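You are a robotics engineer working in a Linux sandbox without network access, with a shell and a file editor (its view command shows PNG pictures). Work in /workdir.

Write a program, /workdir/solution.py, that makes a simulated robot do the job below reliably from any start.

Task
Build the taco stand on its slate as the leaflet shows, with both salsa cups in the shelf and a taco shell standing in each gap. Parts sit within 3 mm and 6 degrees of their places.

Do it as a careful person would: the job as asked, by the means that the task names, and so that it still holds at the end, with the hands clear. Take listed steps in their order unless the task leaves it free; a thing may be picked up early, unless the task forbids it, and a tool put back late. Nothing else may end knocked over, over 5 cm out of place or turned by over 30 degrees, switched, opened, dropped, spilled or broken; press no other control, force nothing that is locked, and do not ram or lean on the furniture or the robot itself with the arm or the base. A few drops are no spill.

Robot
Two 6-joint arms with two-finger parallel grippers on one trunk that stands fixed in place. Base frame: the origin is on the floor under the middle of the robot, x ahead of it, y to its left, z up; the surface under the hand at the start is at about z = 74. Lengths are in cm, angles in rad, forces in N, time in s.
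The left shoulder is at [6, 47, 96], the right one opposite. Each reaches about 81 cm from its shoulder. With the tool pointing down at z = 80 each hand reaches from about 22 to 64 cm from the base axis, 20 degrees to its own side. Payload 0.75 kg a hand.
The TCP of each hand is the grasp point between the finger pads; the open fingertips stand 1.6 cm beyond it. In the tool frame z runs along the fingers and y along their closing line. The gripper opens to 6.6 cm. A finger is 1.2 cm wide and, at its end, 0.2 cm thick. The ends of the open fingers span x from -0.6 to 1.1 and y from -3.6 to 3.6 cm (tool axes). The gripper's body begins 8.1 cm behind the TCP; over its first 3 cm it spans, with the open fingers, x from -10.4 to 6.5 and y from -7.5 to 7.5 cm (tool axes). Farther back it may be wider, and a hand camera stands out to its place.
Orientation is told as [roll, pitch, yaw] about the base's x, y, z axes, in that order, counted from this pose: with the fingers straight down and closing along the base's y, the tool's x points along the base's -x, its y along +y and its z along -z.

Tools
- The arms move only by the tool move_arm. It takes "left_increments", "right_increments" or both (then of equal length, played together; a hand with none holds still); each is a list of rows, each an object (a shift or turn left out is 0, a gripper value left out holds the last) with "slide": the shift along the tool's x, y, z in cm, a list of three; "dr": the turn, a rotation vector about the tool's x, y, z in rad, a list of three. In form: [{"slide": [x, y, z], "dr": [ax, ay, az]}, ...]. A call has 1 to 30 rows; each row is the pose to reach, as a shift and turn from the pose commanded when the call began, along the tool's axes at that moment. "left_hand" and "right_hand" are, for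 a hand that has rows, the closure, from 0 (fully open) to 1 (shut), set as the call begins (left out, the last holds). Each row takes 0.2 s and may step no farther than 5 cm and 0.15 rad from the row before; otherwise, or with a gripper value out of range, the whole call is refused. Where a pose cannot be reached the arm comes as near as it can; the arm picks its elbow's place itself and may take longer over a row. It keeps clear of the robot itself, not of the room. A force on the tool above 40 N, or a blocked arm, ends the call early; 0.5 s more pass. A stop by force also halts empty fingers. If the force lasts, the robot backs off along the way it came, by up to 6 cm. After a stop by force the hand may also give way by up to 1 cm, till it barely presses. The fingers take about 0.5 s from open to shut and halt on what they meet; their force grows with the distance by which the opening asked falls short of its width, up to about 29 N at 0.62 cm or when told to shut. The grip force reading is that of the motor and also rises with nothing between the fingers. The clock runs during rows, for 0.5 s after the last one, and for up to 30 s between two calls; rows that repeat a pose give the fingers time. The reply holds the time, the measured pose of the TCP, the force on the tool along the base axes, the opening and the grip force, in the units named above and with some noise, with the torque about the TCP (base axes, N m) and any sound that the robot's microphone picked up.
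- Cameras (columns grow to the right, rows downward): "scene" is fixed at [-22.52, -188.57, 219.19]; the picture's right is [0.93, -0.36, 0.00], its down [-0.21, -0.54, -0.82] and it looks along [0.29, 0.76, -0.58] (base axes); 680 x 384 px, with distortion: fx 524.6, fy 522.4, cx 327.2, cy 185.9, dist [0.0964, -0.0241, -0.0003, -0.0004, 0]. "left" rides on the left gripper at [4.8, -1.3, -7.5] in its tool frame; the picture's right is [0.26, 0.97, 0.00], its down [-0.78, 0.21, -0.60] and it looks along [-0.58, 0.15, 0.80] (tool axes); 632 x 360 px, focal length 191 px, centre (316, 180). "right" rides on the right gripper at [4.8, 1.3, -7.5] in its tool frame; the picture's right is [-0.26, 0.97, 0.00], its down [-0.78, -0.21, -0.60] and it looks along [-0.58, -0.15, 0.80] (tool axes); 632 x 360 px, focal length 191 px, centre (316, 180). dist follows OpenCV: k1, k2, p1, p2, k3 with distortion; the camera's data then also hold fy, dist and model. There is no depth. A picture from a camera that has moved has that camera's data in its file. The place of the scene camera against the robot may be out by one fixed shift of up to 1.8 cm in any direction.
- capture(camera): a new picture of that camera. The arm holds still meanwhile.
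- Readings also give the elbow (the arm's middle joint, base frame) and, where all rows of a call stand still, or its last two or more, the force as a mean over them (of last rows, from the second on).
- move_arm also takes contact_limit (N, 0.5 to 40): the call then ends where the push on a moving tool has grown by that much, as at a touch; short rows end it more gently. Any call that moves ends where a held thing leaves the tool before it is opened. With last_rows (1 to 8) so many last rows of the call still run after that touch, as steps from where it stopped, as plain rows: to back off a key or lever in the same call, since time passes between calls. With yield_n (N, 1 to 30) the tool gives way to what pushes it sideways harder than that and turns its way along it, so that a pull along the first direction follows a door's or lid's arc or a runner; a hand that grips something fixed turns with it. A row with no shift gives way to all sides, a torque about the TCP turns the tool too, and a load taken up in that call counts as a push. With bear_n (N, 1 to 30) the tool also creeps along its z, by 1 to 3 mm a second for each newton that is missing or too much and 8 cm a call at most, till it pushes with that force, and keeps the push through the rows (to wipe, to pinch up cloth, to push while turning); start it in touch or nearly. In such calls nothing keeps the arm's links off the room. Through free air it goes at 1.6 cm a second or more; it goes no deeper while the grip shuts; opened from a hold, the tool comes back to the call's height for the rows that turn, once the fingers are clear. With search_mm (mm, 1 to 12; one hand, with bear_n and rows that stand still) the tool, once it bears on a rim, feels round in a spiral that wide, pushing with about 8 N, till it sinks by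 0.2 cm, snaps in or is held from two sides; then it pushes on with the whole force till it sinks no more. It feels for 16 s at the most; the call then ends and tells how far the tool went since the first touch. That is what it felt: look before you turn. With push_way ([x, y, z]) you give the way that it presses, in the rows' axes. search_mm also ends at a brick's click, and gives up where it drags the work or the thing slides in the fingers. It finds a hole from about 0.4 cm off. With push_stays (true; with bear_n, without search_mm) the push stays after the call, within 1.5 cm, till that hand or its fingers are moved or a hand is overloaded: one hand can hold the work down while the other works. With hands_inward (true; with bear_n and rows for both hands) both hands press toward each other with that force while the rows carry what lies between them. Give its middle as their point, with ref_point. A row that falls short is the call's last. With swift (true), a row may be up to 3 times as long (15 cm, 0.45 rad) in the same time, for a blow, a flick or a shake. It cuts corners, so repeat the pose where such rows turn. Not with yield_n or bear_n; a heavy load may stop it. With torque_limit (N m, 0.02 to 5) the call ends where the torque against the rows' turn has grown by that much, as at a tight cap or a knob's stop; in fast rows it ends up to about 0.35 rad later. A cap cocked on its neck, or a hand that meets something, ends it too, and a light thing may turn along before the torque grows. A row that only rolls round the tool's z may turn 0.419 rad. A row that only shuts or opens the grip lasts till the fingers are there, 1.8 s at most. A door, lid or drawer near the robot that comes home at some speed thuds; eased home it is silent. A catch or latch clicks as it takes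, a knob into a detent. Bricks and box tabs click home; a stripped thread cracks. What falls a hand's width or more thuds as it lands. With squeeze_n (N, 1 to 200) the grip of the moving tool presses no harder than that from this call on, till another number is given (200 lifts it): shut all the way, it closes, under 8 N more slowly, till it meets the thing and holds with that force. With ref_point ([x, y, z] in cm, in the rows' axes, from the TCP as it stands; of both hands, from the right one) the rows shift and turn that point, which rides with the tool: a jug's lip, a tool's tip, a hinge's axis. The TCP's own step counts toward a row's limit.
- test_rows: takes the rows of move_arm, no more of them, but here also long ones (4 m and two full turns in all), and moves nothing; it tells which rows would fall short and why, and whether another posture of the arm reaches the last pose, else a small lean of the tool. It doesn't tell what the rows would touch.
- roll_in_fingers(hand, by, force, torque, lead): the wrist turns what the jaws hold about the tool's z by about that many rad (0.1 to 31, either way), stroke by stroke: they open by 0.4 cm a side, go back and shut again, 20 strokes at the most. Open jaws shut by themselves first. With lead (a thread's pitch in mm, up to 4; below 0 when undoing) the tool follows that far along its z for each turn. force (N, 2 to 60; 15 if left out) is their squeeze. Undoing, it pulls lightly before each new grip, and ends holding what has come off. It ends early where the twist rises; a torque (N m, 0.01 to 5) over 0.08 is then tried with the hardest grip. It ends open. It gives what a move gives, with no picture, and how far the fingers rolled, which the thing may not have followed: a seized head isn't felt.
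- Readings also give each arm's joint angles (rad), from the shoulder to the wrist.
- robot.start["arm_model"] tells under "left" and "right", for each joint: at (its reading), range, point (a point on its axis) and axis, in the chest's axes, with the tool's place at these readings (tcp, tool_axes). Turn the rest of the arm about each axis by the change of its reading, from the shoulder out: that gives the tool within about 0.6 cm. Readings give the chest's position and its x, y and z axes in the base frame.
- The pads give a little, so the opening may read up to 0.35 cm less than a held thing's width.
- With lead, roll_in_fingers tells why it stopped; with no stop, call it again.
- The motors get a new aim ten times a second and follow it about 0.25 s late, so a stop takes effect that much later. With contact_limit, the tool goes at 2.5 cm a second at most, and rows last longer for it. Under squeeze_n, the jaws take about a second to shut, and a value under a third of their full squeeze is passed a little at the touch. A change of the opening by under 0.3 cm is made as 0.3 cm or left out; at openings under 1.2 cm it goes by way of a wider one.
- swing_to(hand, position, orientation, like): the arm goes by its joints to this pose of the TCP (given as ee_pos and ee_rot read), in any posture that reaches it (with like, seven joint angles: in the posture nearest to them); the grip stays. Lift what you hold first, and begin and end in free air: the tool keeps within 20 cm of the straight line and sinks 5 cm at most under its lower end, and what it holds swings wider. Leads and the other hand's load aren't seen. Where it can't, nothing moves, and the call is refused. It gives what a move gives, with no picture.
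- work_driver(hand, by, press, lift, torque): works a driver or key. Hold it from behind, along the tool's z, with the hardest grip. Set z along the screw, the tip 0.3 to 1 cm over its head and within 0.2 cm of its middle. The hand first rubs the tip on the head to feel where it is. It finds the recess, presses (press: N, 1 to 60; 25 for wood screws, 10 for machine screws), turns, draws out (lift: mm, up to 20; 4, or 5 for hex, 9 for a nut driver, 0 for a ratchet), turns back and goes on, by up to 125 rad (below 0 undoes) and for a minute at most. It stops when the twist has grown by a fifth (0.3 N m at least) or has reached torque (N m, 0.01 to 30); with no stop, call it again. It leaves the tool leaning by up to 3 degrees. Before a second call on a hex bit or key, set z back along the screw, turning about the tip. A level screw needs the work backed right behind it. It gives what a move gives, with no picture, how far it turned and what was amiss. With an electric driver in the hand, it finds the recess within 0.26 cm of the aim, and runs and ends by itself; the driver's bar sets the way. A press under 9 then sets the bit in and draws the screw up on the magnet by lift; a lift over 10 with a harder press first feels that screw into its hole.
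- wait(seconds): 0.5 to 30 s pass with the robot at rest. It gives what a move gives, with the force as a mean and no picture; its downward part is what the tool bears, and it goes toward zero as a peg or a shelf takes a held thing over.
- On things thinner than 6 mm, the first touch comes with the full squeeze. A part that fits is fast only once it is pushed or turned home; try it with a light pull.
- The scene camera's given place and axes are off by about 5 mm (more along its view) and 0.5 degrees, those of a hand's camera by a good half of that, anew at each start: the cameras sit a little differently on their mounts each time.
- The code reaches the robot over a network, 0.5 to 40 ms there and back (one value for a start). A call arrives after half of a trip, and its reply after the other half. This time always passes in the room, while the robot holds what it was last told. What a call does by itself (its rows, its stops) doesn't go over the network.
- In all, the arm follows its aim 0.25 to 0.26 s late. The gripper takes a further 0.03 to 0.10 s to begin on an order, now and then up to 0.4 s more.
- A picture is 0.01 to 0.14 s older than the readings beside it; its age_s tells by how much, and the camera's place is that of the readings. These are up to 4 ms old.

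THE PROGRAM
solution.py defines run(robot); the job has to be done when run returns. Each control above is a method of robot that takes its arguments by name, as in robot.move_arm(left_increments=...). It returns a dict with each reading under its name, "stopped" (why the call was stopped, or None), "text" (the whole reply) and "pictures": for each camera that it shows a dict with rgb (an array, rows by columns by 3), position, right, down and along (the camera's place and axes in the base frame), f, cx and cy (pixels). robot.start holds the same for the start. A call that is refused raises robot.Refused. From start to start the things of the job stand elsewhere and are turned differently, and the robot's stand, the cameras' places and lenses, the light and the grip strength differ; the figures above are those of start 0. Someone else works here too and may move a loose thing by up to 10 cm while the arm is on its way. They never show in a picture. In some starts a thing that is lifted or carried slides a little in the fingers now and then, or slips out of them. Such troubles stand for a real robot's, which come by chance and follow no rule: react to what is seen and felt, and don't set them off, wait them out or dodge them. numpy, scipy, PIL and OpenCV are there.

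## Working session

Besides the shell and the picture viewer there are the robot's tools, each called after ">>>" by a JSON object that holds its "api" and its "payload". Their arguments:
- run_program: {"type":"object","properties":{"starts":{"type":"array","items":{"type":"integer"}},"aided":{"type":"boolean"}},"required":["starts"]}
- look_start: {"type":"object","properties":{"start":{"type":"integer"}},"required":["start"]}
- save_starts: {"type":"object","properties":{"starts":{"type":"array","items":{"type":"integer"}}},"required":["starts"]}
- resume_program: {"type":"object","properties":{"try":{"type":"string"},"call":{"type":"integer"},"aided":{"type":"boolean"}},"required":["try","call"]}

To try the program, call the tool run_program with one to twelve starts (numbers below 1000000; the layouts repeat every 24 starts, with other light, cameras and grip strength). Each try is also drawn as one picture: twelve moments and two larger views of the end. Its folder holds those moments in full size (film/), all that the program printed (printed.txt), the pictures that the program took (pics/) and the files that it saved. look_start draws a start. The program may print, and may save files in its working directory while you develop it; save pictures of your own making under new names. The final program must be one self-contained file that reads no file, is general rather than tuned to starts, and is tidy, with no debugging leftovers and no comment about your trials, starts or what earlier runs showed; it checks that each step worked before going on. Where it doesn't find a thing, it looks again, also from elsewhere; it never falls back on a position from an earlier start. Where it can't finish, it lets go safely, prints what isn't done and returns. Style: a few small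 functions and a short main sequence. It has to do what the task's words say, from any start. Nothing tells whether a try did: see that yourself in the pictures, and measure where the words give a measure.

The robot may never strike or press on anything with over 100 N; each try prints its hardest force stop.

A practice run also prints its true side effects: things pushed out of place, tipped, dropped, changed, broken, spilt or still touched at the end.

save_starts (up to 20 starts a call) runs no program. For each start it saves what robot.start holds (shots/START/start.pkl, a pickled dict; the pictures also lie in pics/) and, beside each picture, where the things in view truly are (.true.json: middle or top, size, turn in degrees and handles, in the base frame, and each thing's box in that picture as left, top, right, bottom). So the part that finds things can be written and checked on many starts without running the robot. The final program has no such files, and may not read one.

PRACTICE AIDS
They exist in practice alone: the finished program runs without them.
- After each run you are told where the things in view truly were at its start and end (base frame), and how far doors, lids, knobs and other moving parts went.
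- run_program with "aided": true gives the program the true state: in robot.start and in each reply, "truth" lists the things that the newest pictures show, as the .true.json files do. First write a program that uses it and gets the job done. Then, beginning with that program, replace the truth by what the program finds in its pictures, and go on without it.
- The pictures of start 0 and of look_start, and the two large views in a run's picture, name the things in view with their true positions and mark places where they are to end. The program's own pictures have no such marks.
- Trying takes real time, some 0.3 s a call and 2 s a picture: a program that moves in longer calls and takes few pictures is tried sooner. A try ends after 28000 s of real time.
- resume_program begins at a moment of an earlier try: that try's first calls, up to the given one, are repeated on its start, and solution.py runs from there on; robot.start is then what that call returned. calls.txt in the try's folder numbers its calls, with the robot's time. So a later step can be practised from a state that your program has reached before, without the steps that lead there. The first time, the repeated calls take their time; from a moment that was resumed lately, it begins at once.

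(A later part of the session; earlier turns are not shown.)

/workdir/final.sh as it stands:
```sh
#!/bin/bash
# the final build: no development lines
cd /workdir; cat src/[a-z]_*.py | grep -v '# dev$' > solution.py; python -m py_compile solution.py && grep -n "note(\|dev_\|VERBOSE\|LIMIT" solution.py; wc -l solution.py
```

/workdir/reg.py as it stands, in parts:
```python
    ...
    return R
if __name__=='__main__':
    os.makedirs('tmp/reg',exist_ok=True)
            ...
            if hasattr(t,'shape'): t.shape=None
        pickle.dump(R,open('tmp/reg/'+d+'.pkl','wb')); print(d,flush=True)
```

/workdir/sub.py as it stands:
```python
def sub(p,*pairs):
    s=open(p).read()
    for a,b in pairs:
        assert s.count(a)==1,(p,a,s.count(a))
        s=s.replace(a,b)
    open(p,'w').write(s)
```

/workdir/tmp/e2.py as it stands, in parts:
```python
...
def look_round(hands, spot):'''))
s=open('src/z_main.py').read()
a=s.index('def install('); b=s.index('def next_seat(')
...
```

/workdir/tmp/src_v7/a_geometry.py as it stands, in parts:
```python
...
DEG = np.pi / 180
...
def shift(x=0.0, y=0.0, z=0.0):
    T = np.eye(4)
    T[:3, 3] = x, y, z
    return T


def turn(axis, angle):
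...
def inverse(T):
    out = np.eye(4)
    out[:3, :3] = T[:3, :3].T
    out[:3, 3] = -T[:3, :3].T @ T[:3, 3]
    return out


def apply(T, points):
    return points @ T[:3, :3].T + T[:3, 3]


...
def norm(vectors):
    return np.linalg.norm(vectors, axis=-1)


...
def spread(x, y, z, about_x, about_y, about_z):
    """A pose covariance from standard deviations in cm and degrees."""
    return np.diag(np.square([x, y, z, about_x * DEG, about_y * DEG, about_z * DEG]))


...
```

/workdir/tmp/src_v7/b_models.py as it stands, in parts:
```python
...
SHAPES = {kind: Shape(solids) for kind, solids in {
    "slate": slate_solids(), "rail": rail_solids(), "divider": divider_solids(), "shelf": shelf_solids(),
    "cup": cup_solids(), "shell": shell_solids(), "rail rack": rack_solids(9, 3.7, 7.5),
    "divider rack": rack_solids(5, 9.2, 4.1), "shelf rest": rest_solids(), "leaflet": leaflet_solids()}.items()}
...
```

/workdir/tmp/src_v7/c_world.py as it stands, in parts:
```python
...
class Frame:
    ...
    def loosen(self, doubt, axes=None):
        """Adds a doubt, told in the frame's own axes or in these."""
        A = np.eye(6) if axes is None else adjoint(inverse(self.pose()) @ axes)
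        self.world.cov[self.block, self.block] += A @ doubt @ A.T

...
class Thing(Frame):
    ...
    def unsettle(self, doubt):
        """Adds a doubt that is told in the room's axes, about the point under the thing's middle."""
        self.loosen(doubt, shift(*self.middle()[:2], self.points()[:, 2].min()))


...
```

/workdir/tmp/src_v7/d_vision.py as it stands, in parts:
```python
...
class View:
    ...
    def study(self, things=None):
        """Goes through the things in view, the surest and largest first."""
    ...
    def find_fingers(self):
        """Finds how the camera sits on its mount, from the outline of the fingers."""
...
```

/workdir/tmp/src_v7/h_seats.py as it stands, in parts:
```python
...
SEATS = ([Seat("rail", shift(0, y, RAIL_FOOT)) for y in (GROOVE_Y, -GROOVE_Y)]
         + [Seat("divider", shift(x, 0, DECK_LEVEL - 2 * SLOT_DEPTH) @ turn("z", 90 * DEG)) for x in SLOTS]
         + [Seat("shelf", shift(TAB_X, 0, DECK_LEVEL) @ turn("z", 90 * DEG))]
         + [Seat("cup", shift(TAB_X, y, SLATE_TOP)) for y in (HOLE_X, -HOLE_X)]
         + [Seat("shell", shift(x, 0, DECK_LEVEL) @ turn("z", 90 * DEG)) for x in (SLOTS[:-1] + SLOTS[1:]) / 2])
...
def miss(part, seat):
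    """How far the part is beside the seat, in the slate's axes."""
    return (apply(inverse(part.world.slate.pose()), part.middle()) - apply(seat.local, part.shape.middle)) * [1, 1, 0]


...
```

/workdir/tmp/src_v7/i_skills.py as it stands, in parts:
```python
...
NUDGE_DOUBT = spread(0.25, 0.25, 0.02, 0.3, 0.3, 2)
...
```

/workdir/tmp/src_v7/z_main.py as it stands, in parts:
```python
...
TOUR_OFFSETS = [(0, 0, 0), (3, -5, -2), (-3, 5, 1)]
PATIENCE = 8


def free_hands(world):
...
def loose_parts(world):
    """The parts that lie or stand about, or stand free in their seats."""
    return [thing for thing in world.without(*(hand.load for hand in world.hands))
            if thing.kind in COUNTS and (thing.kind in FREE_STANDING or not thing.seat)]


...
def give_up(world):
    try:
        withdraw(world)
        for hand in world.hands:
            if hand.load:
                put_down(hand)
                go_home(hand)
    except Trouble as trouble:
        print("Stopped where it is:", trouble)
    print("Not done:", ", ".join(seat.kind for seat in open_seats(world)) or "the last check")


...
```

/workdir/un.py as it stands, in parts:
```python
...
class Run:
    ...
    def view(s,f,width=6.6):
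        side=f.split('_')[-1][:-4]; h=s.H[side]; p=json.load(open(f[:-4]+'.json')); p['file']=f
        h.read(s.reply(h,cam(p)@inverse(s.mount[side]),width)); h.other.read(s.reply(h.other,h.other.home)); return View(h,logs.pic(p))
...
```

```bash
cd /workdir && export OMP_NUM_THREADS=1 && cat > reg2.py <<'E'
from un import *
import sys,os,lib
K=dict(r='rail',d='divider',h='shelf',c='cup',s='shell')
TR={}
for f in glob.glob('tmp/m0*.txt'):
    for line in open(f):
        p=[q.split() for q in line.strip().split(';')]; TR[f[5:8]+'_start'+p[0][0]]=p
def truth(d):
    f=TR[d]; sx,sy,syaw=map(float,f[1]); P=shift(sx,sy,74)@turn('z',syaw*DEG); P=P@turn('z',np.pi*(P[1,0]>0)); E=np.full((14,2),np.nan)
    for p in f[2:]:
        q=apply(inverse(P),np.array([float(p[1]),float(p[2]),74]))[:2]
        k=min((k for k,s in enumerate(SEATS) if s.kind==K[p[0]]),key=lambda k:norm(SEATS[k].local[:2,3]-q)); E[k]=q-SEATS[k].local[:2,3]
    return E
def load(d):
    R=pickle.load(open('tmp/reg/'+d+'.pkl','rb'))
    for t in R.w.frames:
        if hasattr(t,'shape'):
            t.shape=SHAPES[t.kind]
            if t.seat is not None: t.seat=SEATS[t.seat]
    return R
def estimate(d,rounds=1):
    R=load(d); w=R.w; V=[R.view(f) for f in R.files[-4:]]
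    for v in V: v.find_fingers()
    w.slate.loosen(spread(.1,.1,0,0,0,.3))
    for _ in range(rounds):
        for t in loose_parts(w): t.unsettle(NUDGE_DOUBT)
        study(V)
    P=[[t for t in w.things if t.seat is s][0] for s in SEATS]
    return np.array([miss(t,t.seat)[:2] for t in P]),R,V
def report(E,T):
    pos=np.array([s.local[:2,3] for s in SEATS]); res=[]
    for e,t in zip(E,T):
        ok=~np.isnan(t[:,0]); A=np.concatenate([np.c_[np.ones(14),np.zeros(14),-pos[:,1]][ok],np.c_[np.zeros(14),np.ones(14),pos[:,0]][ok]])
        b=np.concatenate([(t-e)[ok,0],(t-e)[ok,1]]); x=np.linalg.lstsq(A,b,rcond=None)[0]
        res.append((t-np.c_[x[0]-x[2]*pos[:,1],x[1]+x[2]*pos[:,0]],x))
    T2=np.array([r[0] for r in res]); X=np.array([r[1] for r in res])
    print('slate offset mean',X.mean(0)*[1,1,1/DEG],'std',X.std(0)*[1,1,1/DEG],'(rounding alone 0.029 0.029 0.29)')
    for name,sl in(('rail',slice(0,2)),('div',slice(2,7)),('shelf',slice(7,8)),('cup',slice(8,10)),('shell',slice(10,14))):
        for a in(0,1):
            e,t=E[:,sl,a].ravel(),T2[:,sl,a].ravel(); ok=~np.isnan(t); e,t=e[ok],t[ok]
            print(name,'xy'[a],'est rms %.3f true rms %.3f bias %.3f resid %.3f slope(true on est) %.2f'%(np.sqrt(np.mean(e**2)),np.sqrt(np.mean(t**2)),np.mean(t-e),np.std(t-e),np.polyfit(e,t,1)[0]))
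    print('cups bias',np.nanmean((T2-E)[:,8:10],0).round(3).tolist())
if __name__=='__main__':
    D=sorted(TR); 
    for rounds in(1,2):
        E=np.array([estimate(d,rounds)[0] for d in D]); T=np.array([truth(d) for d in D]); print('rounds',rounds); report(E,T)
        pickle.dump((D,E,T),open('tmp/reg_%d.pkl'%rounds,'wb'))
E
time python reg2.py
```

```text
Traceback (most recent call last):
  File "/workdir/reg2.py", line 46, in <module>
    E=np.array([estimate(d,rounds)[0] for d in D]); T=np.array([truth(d) for d in D]); print('rounds',rounds); report(E,T)
                ~~~~~~~~^^^^^^^^^^
  File "/workdir/reg2.py", line 23, in estimate
    for v in V: v.find_fingers()
                ~~~~~~~~~~~~~~^^
  File "/workdir/lib.py", line 726, in find_fingers
    found = match_edges(self.rgb, self.camera, tool, doubt + MODEL_DOUBT, edges_after)
  File "/workdir/lib.py", line 630, in match_edges
    step = coarse_step(rgb, edges, J, twist, doubt, leeway, blur)
  File "/workdir/lib.py", line 594, in coarse_step
    steps = mean + random.standard_normal((700, 6)) @ np.linalg.cholesky(leeway).T
                                                      ~~~~~~~~~~~~~~~~~~^^^^^^^^
numpy.linalg.LinAlgError: Matrix is not positive definite

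real	7m58.498s
user	7m54.778s
sys	0m0.382s
```

```bash
cd /workdir && export OMP_NUM_THREADS=1 && python - <<'E'
from sub import sub
sub('reg2.py',("""V=[R.view(f) for f in R.files[-4:]]
    for v in V: v.find_fingers()""","""V=[]
    for f in R.files[-4:]: V.append(R.view(f)); V[-1].find_fingers()"""),
("""    for rounds in(1,2):
        E=np.array([estimate(d,rounds)[0] for d in D]); T""","""    for rounds in(int(sys.argv[1]),):
        E=np.array([estimate(d,rounds)[0] for d in D]); T"""))
E
(time python reg2.py 1 > tmp/a.txt 2>&1 & python reg2.py 2 > tmp/b.txt 2>&1; wait); cat tmp/a.txt tmp/b.txt
```

```text
rounds 1
slate offset mean [-0.02 -0.01 -0.11] std [0.04 0.03 0.29] (rounding alone 0.029 0.029 0.29)
rail x est rms 0.032 true rms 0.043 bias 0.014 resid 0.039 slope(true on est) 0.64
rail y est rms 0.016 true rms 0.033 bias 0.020 resid 0.030 slope(true on est) 0.22
div x est rms 0.045 true rms 0.043 bias 0.010 resid 0.044 slope(true on est) 0.44
div y est rms 0.033 true rms 0.039 bias -0.004 resid 0.032 slope(true on est) 0.69
shelf x est rms 0.034 true rms 0.043 bias 0.005 resid 0.029 slope(true on est) 0.98
shelf y est rms 0.040 true rms 0.043 bias 0.001 resid 0.023 slope(true on est) 0.88
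cup x est rms 0.071 true rms 0.080 bias -0.018 resid 0.035 slope(true on est) 1.04
cup y est rms 0.069 true rms 0.078 bias -0.007 resid 0.032 slope(true on est) 1.08
shell x est rms 0.075 true rms 0.075 bias -0.010 resid 0.057 slope(true on est) 0.70
shell y est rms 0.068 true rms 0.069 bias -0.003 resid 0.040 slope(true on est) 0.84
cups bias [[-0.02, -0.007], [-0.015, -0.006]]
rounds 2
slate offset mean [-0.02 -0.01 -0.11] std [0.04 0.03 0.28] (rounding alone 0.029 0.029 0.29)
rail x est rms 0.037 true rms 0.046 bias 0.012 resid 0.039 slope(true on est) 0.71
rail y est rms 0.019 true rms 0.037 bias 0.020 resid 0.031 slope(true on est) 0.31
div x est rms 0.050 true rms 0.046 bias 0.008 resid 0.047 slope(true on est) 0.45
div y est rms 0.042 true rms 0.043 bias -0.005 resid 0.035 slope(true on est) 0.63
shelf x est rms 0.039 true rms 0.046 bias 0.006 resid 0.030 slope(true on est) 0.94
shelf y est rms 0.045 true rms 0.046 bias 0.001 resid 0.023 slope(true on est) 0.82
cup x est rms 0.072 true rms 0.081 bias -0.014 resid 0.036 slope(true on est) 1.02
cup y est rms 0.071 true rms 0.079 bias -0.007 resid 0.035 slope(true on est) 1.05
shell x est rms 0.077 true rms 0.075 bias -0.009 resid 0.056 slope(true on est) 0.72
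shell y est rms 0.070 true rms 0.070 bias -0.001 resid 0.043 slope(true on est) 0.79
cups bias [[-0.017, -0.005], [-0.011, -0.009]]
real	0m26.678s
user	0m26.110s
sys	0m0.163s
```

```bash
cd /workdir && python - <<'E'
import pickle,numpy as np
D,E,T=pickle.load(open('tmp/reg_2.pkl','rb'))
n=lambda a:np.linalg.norm(a,axis=-1)
for d,e,t in zip(D,E,T):
    print(d,'pictures: cups',n(e[8:10]).round(2),'shells',n(e[10:]).round(2),'rest %.2f'%n(e[:8]).max(),'| rounded truth max %.2f'%np.nanmax(n(t)))
E
cat src/a_geometry.py | head -40; sed -n '1,135p' src/f_find.py
```

```text
023_start156 pictures: cups [0.06 0.03] shells [0.07 0.23 0.21 0.15] rest 0.13 | rounded truth max 0.20
023_start157 pictures: cups [0.06 0.01] shells [0.07 0.07 0.06 0.06] rest 0.05 | rounded truth max 0.15
023_start158 pictures: cups [0.08 0.11] shells [0.04 0.09 0.19 0.1 ] rest 0.09 | rounded truth max 0.15
023_start159 pictures: cups [0.14 0.11] shells [0.22 0.16 0.27 0.15] rest 0.10 | rounded truth max 0.29
023_start160 pictures: cups [0.12 0.05] shells [0.04 0.1  0.15 0.08] rest 0.09 | rounded truth max 0.17
023_start161 pictures: cups [0.1  0.13] shells [0.04 0.01 0.06 0.11] rest 0.08 | rounded truth max 0.18
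023_start162 pictures: cups [0.03 0.13] shells [0.05 0.21 0.03 0.12] rest 0.09 | rounded truth max 0.13
023_start163 pictures: cups [0.21 0.04] shells [0.08 0.08 0.07 0.06] rest 0.05 | rounded truth max 0.15
023_start164 pictures: cups [0.17 0.08] shells [0.07 0.02 0.04 0.1 ] rest 0.07 | rounded truth max 0.25
023_start165 pictures: cups [0.12 0.05] shells [0.1  0.02 0.1  0.09] rest 0.06 | rounded truth max 0.18
023_start166 pictures: cups [0.24 0.05] shells [0.04 0.1  0.07 0.03] rest 0.10 | rounded truth max 0.37
023_start167 pictures: cups [0.01 0.03] shells [0.08 0.13 0.11 0.13] rest 0.10 | rounded truth max 0.18
027_start168 pictures: cups [0.08 0.06] shells [0.02 0.09 0.06 0.16] rest 0.09 | rounded truth max 0.37
027_start169 pictures: cups [0.18 0.11] shells [0.07 0.1  0.06 0.15] rest 0.12 | rounded truth max 0.20
027_start170 pictures: cups [0.14 0.05] shells [0.03 0.05 0.08 0.03] rest 0.09 | rounded truth max 0.20
027_start171 pictures: cups [0.04 0.03] shells [0.03 0.08 0.08 0.02] rest 0.09 | rounded truth max 0.20
027_start172 pictures: cups [0.01 0.09] shells [0.06 0.02 0.08 0.14] rest 0.09 | rounded truth max 0.13
027_start173 pictures: cups [0.05 0.17] shells [0.05 0.03 0.16 0.09] rest 0.12 | rounded truth max 0.23
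027_start174 pictures: cups [0.09 0.08] shells [0.1  0.06 0.02 0.05] rest 0.09 | rounded truth max 0.12
027_start175 pictures: cups [0.07 0.08] shells [0.04 0.08 0.14 0.12] rest 0.12 | rounded truth max 0.21
027_start176 pictures: cups [0.04 0.09] shells [0.05 0.06 0.11 0.14] rest 0.11 | rounded truth max 0.15
027_start177 pictures: cups [0.09 0.08] shells [0.14 0.05 0.08 0.24] rest 0.07 | rounded truth max 0.24
027_start178 pictures: cups [0.03 0.12] shells [0.04 0.05 0.07 0.15] rest 0.09 | rounded truth max 0.17
027_start179 pictures: cups [0.11 0.11] shells [0.15 0.06 0.08 0.04] rest 0.07 | rounded truth max 0.22
"""Builds the taco stand: rails, dividers, shelf, salsa cups and taco shells.

The hand cameras are matched against models of the parts. One Kalman filter holds the places
of the parts and the errors of both arms, so every picture refines both. Each part is picked,
passed to the other hand where the reach asks for it, lined up under both cameras, set in,
and checked. Lengths are in cm, angles in rad, poses are 4 x 4 matrices.
"""
from collections import defaultdict, namedtuple
from itertools import chain, islice, product

import cv2
import numpy as np
from scipy.spatial import ConvexHull, cKDTree
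from scipy.spatial.transform import Rotation

DEG = np.pi / 180
EYE = np.eye(4)
VERBOSE = False  # dev


class Trouble(Exception):
    """A step did not work out."""


# ---------------------------------------------------------------- poses

def shift(x=0.0, y=0.0, z=0.0):
    T = np.eye(4)
    T[:3, 3] = x, y, z
    return T


def turn(axis, angle):
    i, j = {"x": (1, 2), "y": (2, 0), "z": (0, 1)}[axis]
    T = EYE + np.zeros(np.shape(angle) + (1, 1))
    T[..., i, i] = T[..., j, j] = np.cos(angle)
    T[..., j, i] = np.sin(angle)
    T[..., i, j] = -T[..., j, i]
    return T



# ---------------------------------------------------------------- finding things on the table

CELL = 0.5
GRID = np.stack(np.meshgrid(np.arange(18, 82, CELL), np.arange(-70, 52, CELL)), -1)
PATCHES = np.mgrid[2:PICTURE[1]:4, 2:PICTURE[0]:4][::-1].reshape(2, -1).T
CHROMAS = {"table": (0, 0), "grey": (-0.06, 0.14), "wood": (0.2, -0.27), "green": (-0.5, -0.38),
           "red": (0.8, 0.06), "yellow": (0.23, -0.62)}
COLOURS = defaultdict(lambda: "wood", slate="grey", leaflet="grey", divider="green", shelf="red", shell="yellow", cup="hollow")
CUP_MOUTH = np.array([(x, y, 5.0) for x, y in product(np.arange(-1.5, 1.6, CELL), repeat=2) if np.hypot(x, y) < 1.6])
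SEARCH_DOUBT = spread(0.7, 0.7, 0.1, 0.5, 0.5, 5)
STANDING_DOUBT = spread(0.7, 0.7, 0.02, 0.05, 0.05, 4)
FALLEN_DOUBT = spread(0.5, 0.5, 0.5, 6, 6, 6)
VIEW_DOUBT = spread(0.2, 0.2, 0.2, 0.6, 0.6, 0.6)
CHANCE_MATCH = 0.22
Guess = namedtuple("Guess", "pose doubt view_doubt score quality", defaults=[1, 0])


def patchwork(values):
    return values.reshape(PICTURE[1] // 4, -1).repeat(4, 0).repeat(4, 1).astype(np.float32)


def colour_maps(view):
    """For each colour, where the picture shows it (1), does not (0), or shows the robot (nan)."""
    origin, rays = view.camera[:3, 3], rays_through(view.camera, PATCHES)
    free = np.isinf(robot_distance([(hull, T, margin + 0.2) for hull, T, margin in view.hulls], origin, rays))
    ground = origin + rays * (origin[2] - TABLE_Z) / (-rays[:, 2:]).clip(0.01)
    on_table = free & np.all(abs(ground[:, :2] - [44, -8]) < [23, 56], 1)
    paint = np.log(cv2.blur(view.rgb, (2, 2)) + 4) @ TO_PAINT.T
    paint -= np.median(paint[PATCHES[on_table, 1], PATCHES[on_table, 0]], 0) if on_table.any() else 0
    nearest = np.argmin([norm(paint[..., 1:] - chroma) for chroma in CHROMAS.values()], 0)
    maps = {colour: nearest == k for k, colour in enumerate(CHROMAS)}
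    maps["dark"] = (cv2.morphologyEx(paint[..., 0], cv2.MORPH_BLACKHAT, np.ones((41, 41))) / 0.35).clip(0, 1)
    maps["hollow"] = maps["dark"] * (paint[..., 2] / 0.04).clip(0, 1)
    maps["wood"] = maps["wood"] * patchwork(ground[:, 1] > -68)
    return {colour: np.where(patchwork(free), found, np.nan).astype(np.float32) for colour, found in maps.items()}


def cells_of(points):
    """Rows and columns of the grid under these points."""
    cells = np.rint((points[..., :2] - GRID[0, 0]) / CELL).astype(int).clip(0, np.array(GRID.shape[1::-1]) - 1)
    return cells[..., 1], cells[..., 0]


def relief_of(world):
    """How high the known things reach over the table, cell by cell."""
    heights = np.full(GRID.shape[:2], TABLE_Z)
    for thing in world.without(*(hand.load for hand in world.hands)):
        np.maximum.at(heights, cells_of(thing.points()), thing.points()[:, 2])
    return cv2.dilate(heights, np.ones((3, 3)))


def drop_height(relief, points):
    return (points[..., 2] - relief[cells_of(points)]).min(-1)


class Evidence:
    """Where in space the views show a colour that no known thing accounts for."""

    def __init__(self, survey, colour):
        things, self.pictures = survey.world.things, []
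        self.known = cKDTree(np.concatenate([np.zeros((1, 3))] + [thing.points() for thing in things]))
        self.berth, self.relief = 1.8 if colour == "hollow" else 0.35, relief_of(survey.world)
        for view, maps in zip(survey.views, survey.maps):
            alike, others = (cast([thing.body() for thing in things if (COLOURS[thing.kind] == colour) == same],
                                  view.camera[:3, 3], rays_through(view.camera, PATCHES))[0] for same in (True, False))
            covered = cv2.dilate(patchwork(np.isfinite(alike)), np.ones((7, 7)))
            self.pictures.append((view.camera, np.dstack([np.where(covered, np.nan, maps[colour]), patchwork(others.clip(0, 999))])))

    def share(self, points):
        """For a table of points, the share of the views that show the colour there. Few views leave it open."""
        total, count = 0.25, 0.8
        for camera, picture in self.pictures:
            seen = cv2.remap(picture, project(camera, points).astype(np.float32), None, cv2.INTER_NEAREST)
            counts = np.isfinite(seen[..., 0]) & (seen[..., 1] > norm(points - camera[:3, 3]) - 1)
            total, count = total + np.where(counts, seen[..., 0], 0), count + counts
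        return total / count

    def layer(self, height):
        points = np.dstack([GRID, np.full(GRID.shape[:2], TABLE_Z + height)])
        return self.share(points) * np.isinf(self.known.query(points, distance_upper_bound=self.berth)[0])

    def standing(self, points, heights):
        """Places, best first, where these points show the colour and their surroundings do not."""
        yaws, size = np.arange(0, 360, 6) * DEG, int(norm(points[:, :2]).max() / CELL) + 6
        scores = np.zeros((len(yaws), *GRID.shape[:2]))
        for height in heights:
            layer = self.layer(height)
            for score, yaw in zip(scores, yaws):
                cells = np.rint(apply(turn("z", yaw), points[abs(points[:, 2] - height) < 0.45]) / CELL).astype(int) + size
                inside = np.zeros((2 * size + 1, 2 * size + 1))
                inside[cells[:, 1], cells[:, 0]] = 1
                near, far = (cv2.dilate(inside, cv2.getStructuringElement(cv2.MORPH_ELLIPSE, (k, k))) for k in (3, 9))
                score += cv2.filter2D(layer, -1, inside / inside.sum() - (far - near) / (far - near).sum(),
                                      borderType=cv2.BORDER_CONSTANT) / len(heights)
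        while scores.max() > 0.1:
            k, row, column = np.unravel_index(scores.argmax(), scores.shape)
            yield shift(*GRID[row, column], TABLE_Z) @ turn("z", yaws[k])
            scores[:, norm(GRID - GRID[row, column]) < 2.5] = 0

    def tumbled(self, shape, spots):
        """Lists of poses in which a part may have come to lie: near these spots, then in the largest heaps of its colour."""
        field = np.dstack([self.layer(height) for height in np.arange(0.25, 14, CELL)])
        heaps = cv2.GaussianBlur(np.sum((field - 0.5).clip(0), 2), (0, 0), 4)
        flips = [shift(*shape.middle) @ turn(axis, angle) @ shift(*-shape.middle) for axis, angle in zip("xxyz", (0, np.pi, np.pi, np.pi))]
        while spots or heaps.max() > 0.05:
            spot = spots.pop() if spots else GRID[np.unravel_index(heaps.argmax(), heaps.shape)]
            heaps[norm(GRID - spot) < 0.5 * shape.radius] = 0
            yield [pose @ flip for pose in [self.swarm_into(field, shape, spot) for _ in range(3)] for flip in flips]

    def swarm_into(self, field, shape, spot):
        """Draws a swarm of poses of a part, each resting on something, into the cells that show its colour."""
        points, random = (shape.points - shape.middle)[::len(shape.points) // 120], np.random.default_rng()
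        turns = Rotation.from_quat(random.standard_normal((1500, 4))).as_matrix()
        places = np.r_[spot, TABLE_Z + 3] + random.normal(0, 2, (1500, 3))
        for scale in 0.8 ** np.arange(14):
            cloud = places[:, None] + points @ turns.transpose(0, 2, 1)
            lift = np.clip(0, TABLE_Z - cloud[..., 2].min(1), -drop_height(self.relief, cloud))
            places[:, 2] += lift
            levels = ((cloud[..., 2] + lift[:, None] - TABLE_Z) / CELL).astype(int).clip(0, field.shape[2] - 1)
            best = np.argsort(0.025 * places[:, 2] - field[(*cells_of(cloud), levels)].mean(1))[:100].repeat(15)
            found = pose_of(turns[best[0]], places[best[0]])
            turns = Rotation.from_rotvec(random.normal(0, 1.5 * scale / shape.radius, (1500, 3))).as_matrix() @ turns[best]
            places = places[best] + random.normal(0, 0.8 * scale, (1500, 3))
        return found @ shift(*-shape.middle)


def rested(shape, pose, level=TABLE_Z):
    """The pose tipped onto the face on which the part would come to rest, and set on a level surface."""
    normals = shape.rests[:, :3] @ pose[:3, :3].T
    angles, heights = np.arccos(np.clip(-normals[:, 2], -1, 1)), shape.rests[:, 3]
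    k, middle = np.argmin(heights + 1.5 * angles), apply(pose, shape.middle)
    tip = from_twist([0, 0, 0, *unit(np.cross(normals[k], [0, 0, -1])) * angles[k]])
    return shift(*middle[:2], level + heights[k]) @ tip @ shift(*-middle) @ pose
```

```bash
cd /workdir && sed -n '183,290p' src/f_find.py; grep -n "#" solution.py | grep -v "# -----" ; grep -n -i "start\b\|trial\|debug\|open(" solution.py | grep -v "start =\|start,\|(start" | cut -c1-160; awk 'length>140' solution.py | wc -l; awk 'length>120' solution.py | wc -l
```

```text
        points, middle = apply(pose, SHAPES[kind].points), apply(pose, SHAPES[kind].middle)
        return kind == "slate" or (points[:, 2].min() > TABLE_Z - 0.45 and drop_height(relief_of(self.world), points) < 0.8
                                   and all(norm(middle - thing.middle()) > 2.2 for thing in self.world.all(kind)))

    def best(self, kind, batches, places=(EYE,), support=None):
        """Tries batches of guesses at parts, which may be at places on a support. Gives the one that explains most edges."""
        members = [(SHAPES[kind], place) for place in places] + ([(SHAPES[support], EYE)] if support else [])
        best = None
        for batch in batches:
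            for guess in batch:
                fit = self.confirm(guess, members)
                if VERBOSE: print('  cand', '%.0f %.2f' % (fit.score, fit.quality), guess.score, self.plausible(support or kind, fit.pose), apply(fit.pose, SHAPES[kind].middle), 'x', fit.pose[:3, 0], 'z', fit.pose[:3, 2])  # dev
                if fit.quality > GOOD_MATCH[kind] and fit.score > (best.score if best else 0) and self.plausible(support or kind, fit.pose):
                    best = fit
            if best and best.quality > 1.3 * GOOD_MATCH[kind]:
                break
        note('seek', kind, best and ('%.0f %.2f' % (best.score, best.quality), apply(best.pose, SHAPES[kind].middle), best.pose[:3, 2]))  # dev
        return best

    def standing(self, kind, places=(EYE,), view_doubt=SEARCH_DOUBT):
        """Batches of guesses where parts of this kind, at these places to each other, stand on the table."""
        points = CUP_MOUTH if kind == "cup" else np.concatenate([apply(place, SHAPES[kind].points) for place in places])
        top = points[:, 2].max()
        heights = [top - 0.1] if kind in ("slate", "shelf", "cup") else [0.45 * top, 0.8 * top]
        for pose in islice(Evidence(self, COLOURS[kind]).standing(points, heights), 10):
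            yield [Guess(pose @ turn("z", way), STANDING_DOUBT, view_doubt, 1.1) for way in ((0, np.pi) if kind == "rail" else (0,))]

    def fallen(self, kind):
        """Batches of guesses at a lost part: in its rack, in its seats, below where it was last known, and all over."""
        world, shape, evidence = self.world, SHAPES[kind], Evidence(self, COLOURS[kind])
        poses = [rack.pose() @ place for name, (stock, places) in STOCK.items() if stock == kind
                 for rack in world.all(name) for place in places]
        poses += [world.slate.pose() @ seat.local for seat in open_seats(world) if seat.kind == kind]
        batch, spots = [Guess(pose, FALLEN_DOUBT / 4, VIEW_DOUBT, 1.5) for pose in poses], []
        if (last := world.last_known.get(kind)) is not None:
            batch.append(Guess(shift(z=-max(drop_height(evidence.relief, apply(last, shape.points)), 0)) @ last, FALLEN_DOUBT, VIEW_DOUBT))
            spots.append(apply(last, shape.middle)[:2])
        for poses in islice(evidence.tumbled(shape, spots), 4):
            for pose in poses:
                flat = [rested(shape, pose, level) for level in {TABLE_Z, evidence.relief[cells_of(apply(pose, shape.middle))]}]
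                propped = [lie for lie in [pose] + flat if evidence.known.query(apply(lie, shape.points))[0].min() < 1]
                batch += [Guess(lie, STANDING_DOUBT, VIEW_DOUBT, 1.1) for lie in flat] + [Guess(lie, FALLEN_DOUBT, VIEW_DOUBT) for lie in propped]
            yield batch
            batch = []
        yield batch

    def shows(self, thing):
        """False where the views that should show most of the thing do not."""
        matches = [view.matches[thing] for view in self.views if view.matches.get(thing)]
        largest = sorted(matches, key=lambda match: -match.count)[:3]
        note('shows', thing.kind, [(round(float(m.quality), 2), m.count) for m in largest]) if largest and np.mean([m.quality for m in largest]) < 0.9 * GOOD_MATCH[thing.kind] else 0  # dev
        return not largest or largest[0].count < 40 or np.mean([match.quality for match in largest]) > 0.78 * GOOD_MATCH[thing.kind]


def find_slate(survey):
    """Finds the slate, at first or after it was moved with all that stands on it."""
    world = survey.world
    stand = [world.slate] + world.riders(world.slate) if world.slate else []
    if stand and np.mean([survey.shows(thing) for thing in stand]) > 0.7:
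        return
    world.things = world.without(*stand)
    fit = survey.best("slate", survey.standing("slate", view_doubt=spread(2, 2, 1, 2, 2, 6)))
    world.things += stand
    if not fit:
        raise Trouble("the slate is not to be seen")
    world.slate = world.slate or Thing(world, "slate", None, fit.pose, STANDING_DOUBT)
    world.slate.reset(None, fit.pose @ turn("z", np.pi * (fit.pose[1, 0] > 0)), 6 * STANDING_DOUBT)
    study(survey.views)


def find_leaflet(survey):
    """The leaflet is only an obstacle. It is told by its two rows of four pictures, with blank paper round them."""
    columns, rows = 10.4 * np.arange(-1.5, 2), (5.9, 18.7)
    printed = [(u + du, v, 0) for u, v, du in product(columns, rows, (-2, 0, 2))]
    blank = [(u + du, v + dv, 0) for u, v, (du, dv) in product(columns, rows, ((0, -4.3), (0, 4.3), (5.2, 0), (-5.2, 0)))]
    evidence, slate, sheet = Evidence(survey, "dark"), survey.world.slate.pose(), SHAPES["leaflet"].solids[0].frame
    origins, yaws = apply(slate, np.array(box(range(-30, 31), range(9, 35), [0]))), np.arange(-120, -59, 4) * DEG
    scores = np.array([np.subtract(*(evidence.share(origins[:, None] + apply(turn("z", yaw) @ sheet, np.array(points))).mean(1)
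                                     for points in (printed, blank))) for yaw in yaws])
    k, index = np.unravel_index(scores.argmax(), scores.shape)
    Thing(survey.world, "leaflet", None, shift(*origins[index]) @ turn("z", yaws[k]), np.zeros((6, 6)))


def missing(world):
    return [kind for kind in COUNTS if len(world.all(kind)) < COUNTS[kind]]


def find_parts(survey):
    """Adds the parts that the world lacks: in their racks, standing on the table, or fallen."""
    world = survey.world
    for rack, (kind, places) in STOCK.items():
        if not world.all(kind) + world.all(rack) and (fit := survey.best(kind, survey.standing(kind, places), places, rack)):
            support = Thing(world, rack, None, fit.pose, fit.doubt)
            for place in places:
                Thing(world, kind, support, place, spread(0.1, 0.05, 0.02, 1, 0.2, 0.3))
            study(survey.views)
    for kind in reversed(COUNTS):
        while kind in missing(world):
            upright, fallen = survey.standing(kind), survey.fallen(kind)
            fit = survey.best(kind, chain(upright, fallen) if kind in FREE_STANDING else chain([sum(upright, next(fallen))], fallen))
            if not fit:
                break
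            turned_over = shift(*SHAPES[kind].middle) @ turn("x", np.pi) @ shift(*-SHAPES[kind].middle)
            pose = fit.pose @ (turned_over if kind == "shelf" and fit.pose[2, 2] < 0 else EYE)
            Thing(world, kind, None, pose, np.zeros((6, 6))).unsettle(fit.doubt)
    study(survey.views)
205:# Each has its origin in the middle of its foot and x along its length.
1695:# A divider goes down a little aside, so that the rails' slots take it first, and then slides onto its notches.
1696:# Cups and shells stop short of the ground, which would drag them off the middle.
138:        t0, t1 = (self.low - start) / rays, (self.high - start) / rays
143:        rays, enter, offset = rays[index], enter[index], self.corners - start[:2]
774:        self.read(robot.start)
5
61
```

```bash
cd /workdir && python - <<'E'
from sub import sub
sub('src/z_main.py',
("PATIENCE = 8\n","PATIENCE = 8\nMISHAPS = (Trouble, ValueError)  # the latter comes from a fit or a search that has nothing to go by\n"),
("""    except Trouble as trouble:
        print("Stopped""","""    except MISHAPS as trouble:
        print("Stopped"""),
("""        except Trouble as trouble:
            print("Setback""","""        except MISHAPS as trouble:
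            print("Setback"""))
E
./final.sh && cp solution.py tmp/solution_028.py && diff tmp/solution_027.py solution.py
```

```text
1980 solution.py
1814a1815
> MISHAPS = (Trouble, ValueError)  # the latter comes from a fit or a search that has nothing to go by
1961c1962
<     except Trouble as trouble:
---
>     except MISHAPS as trouble:
1975c1976
<         except Trouble as trouble:
---
>         except MISHAPS as trouble:
```

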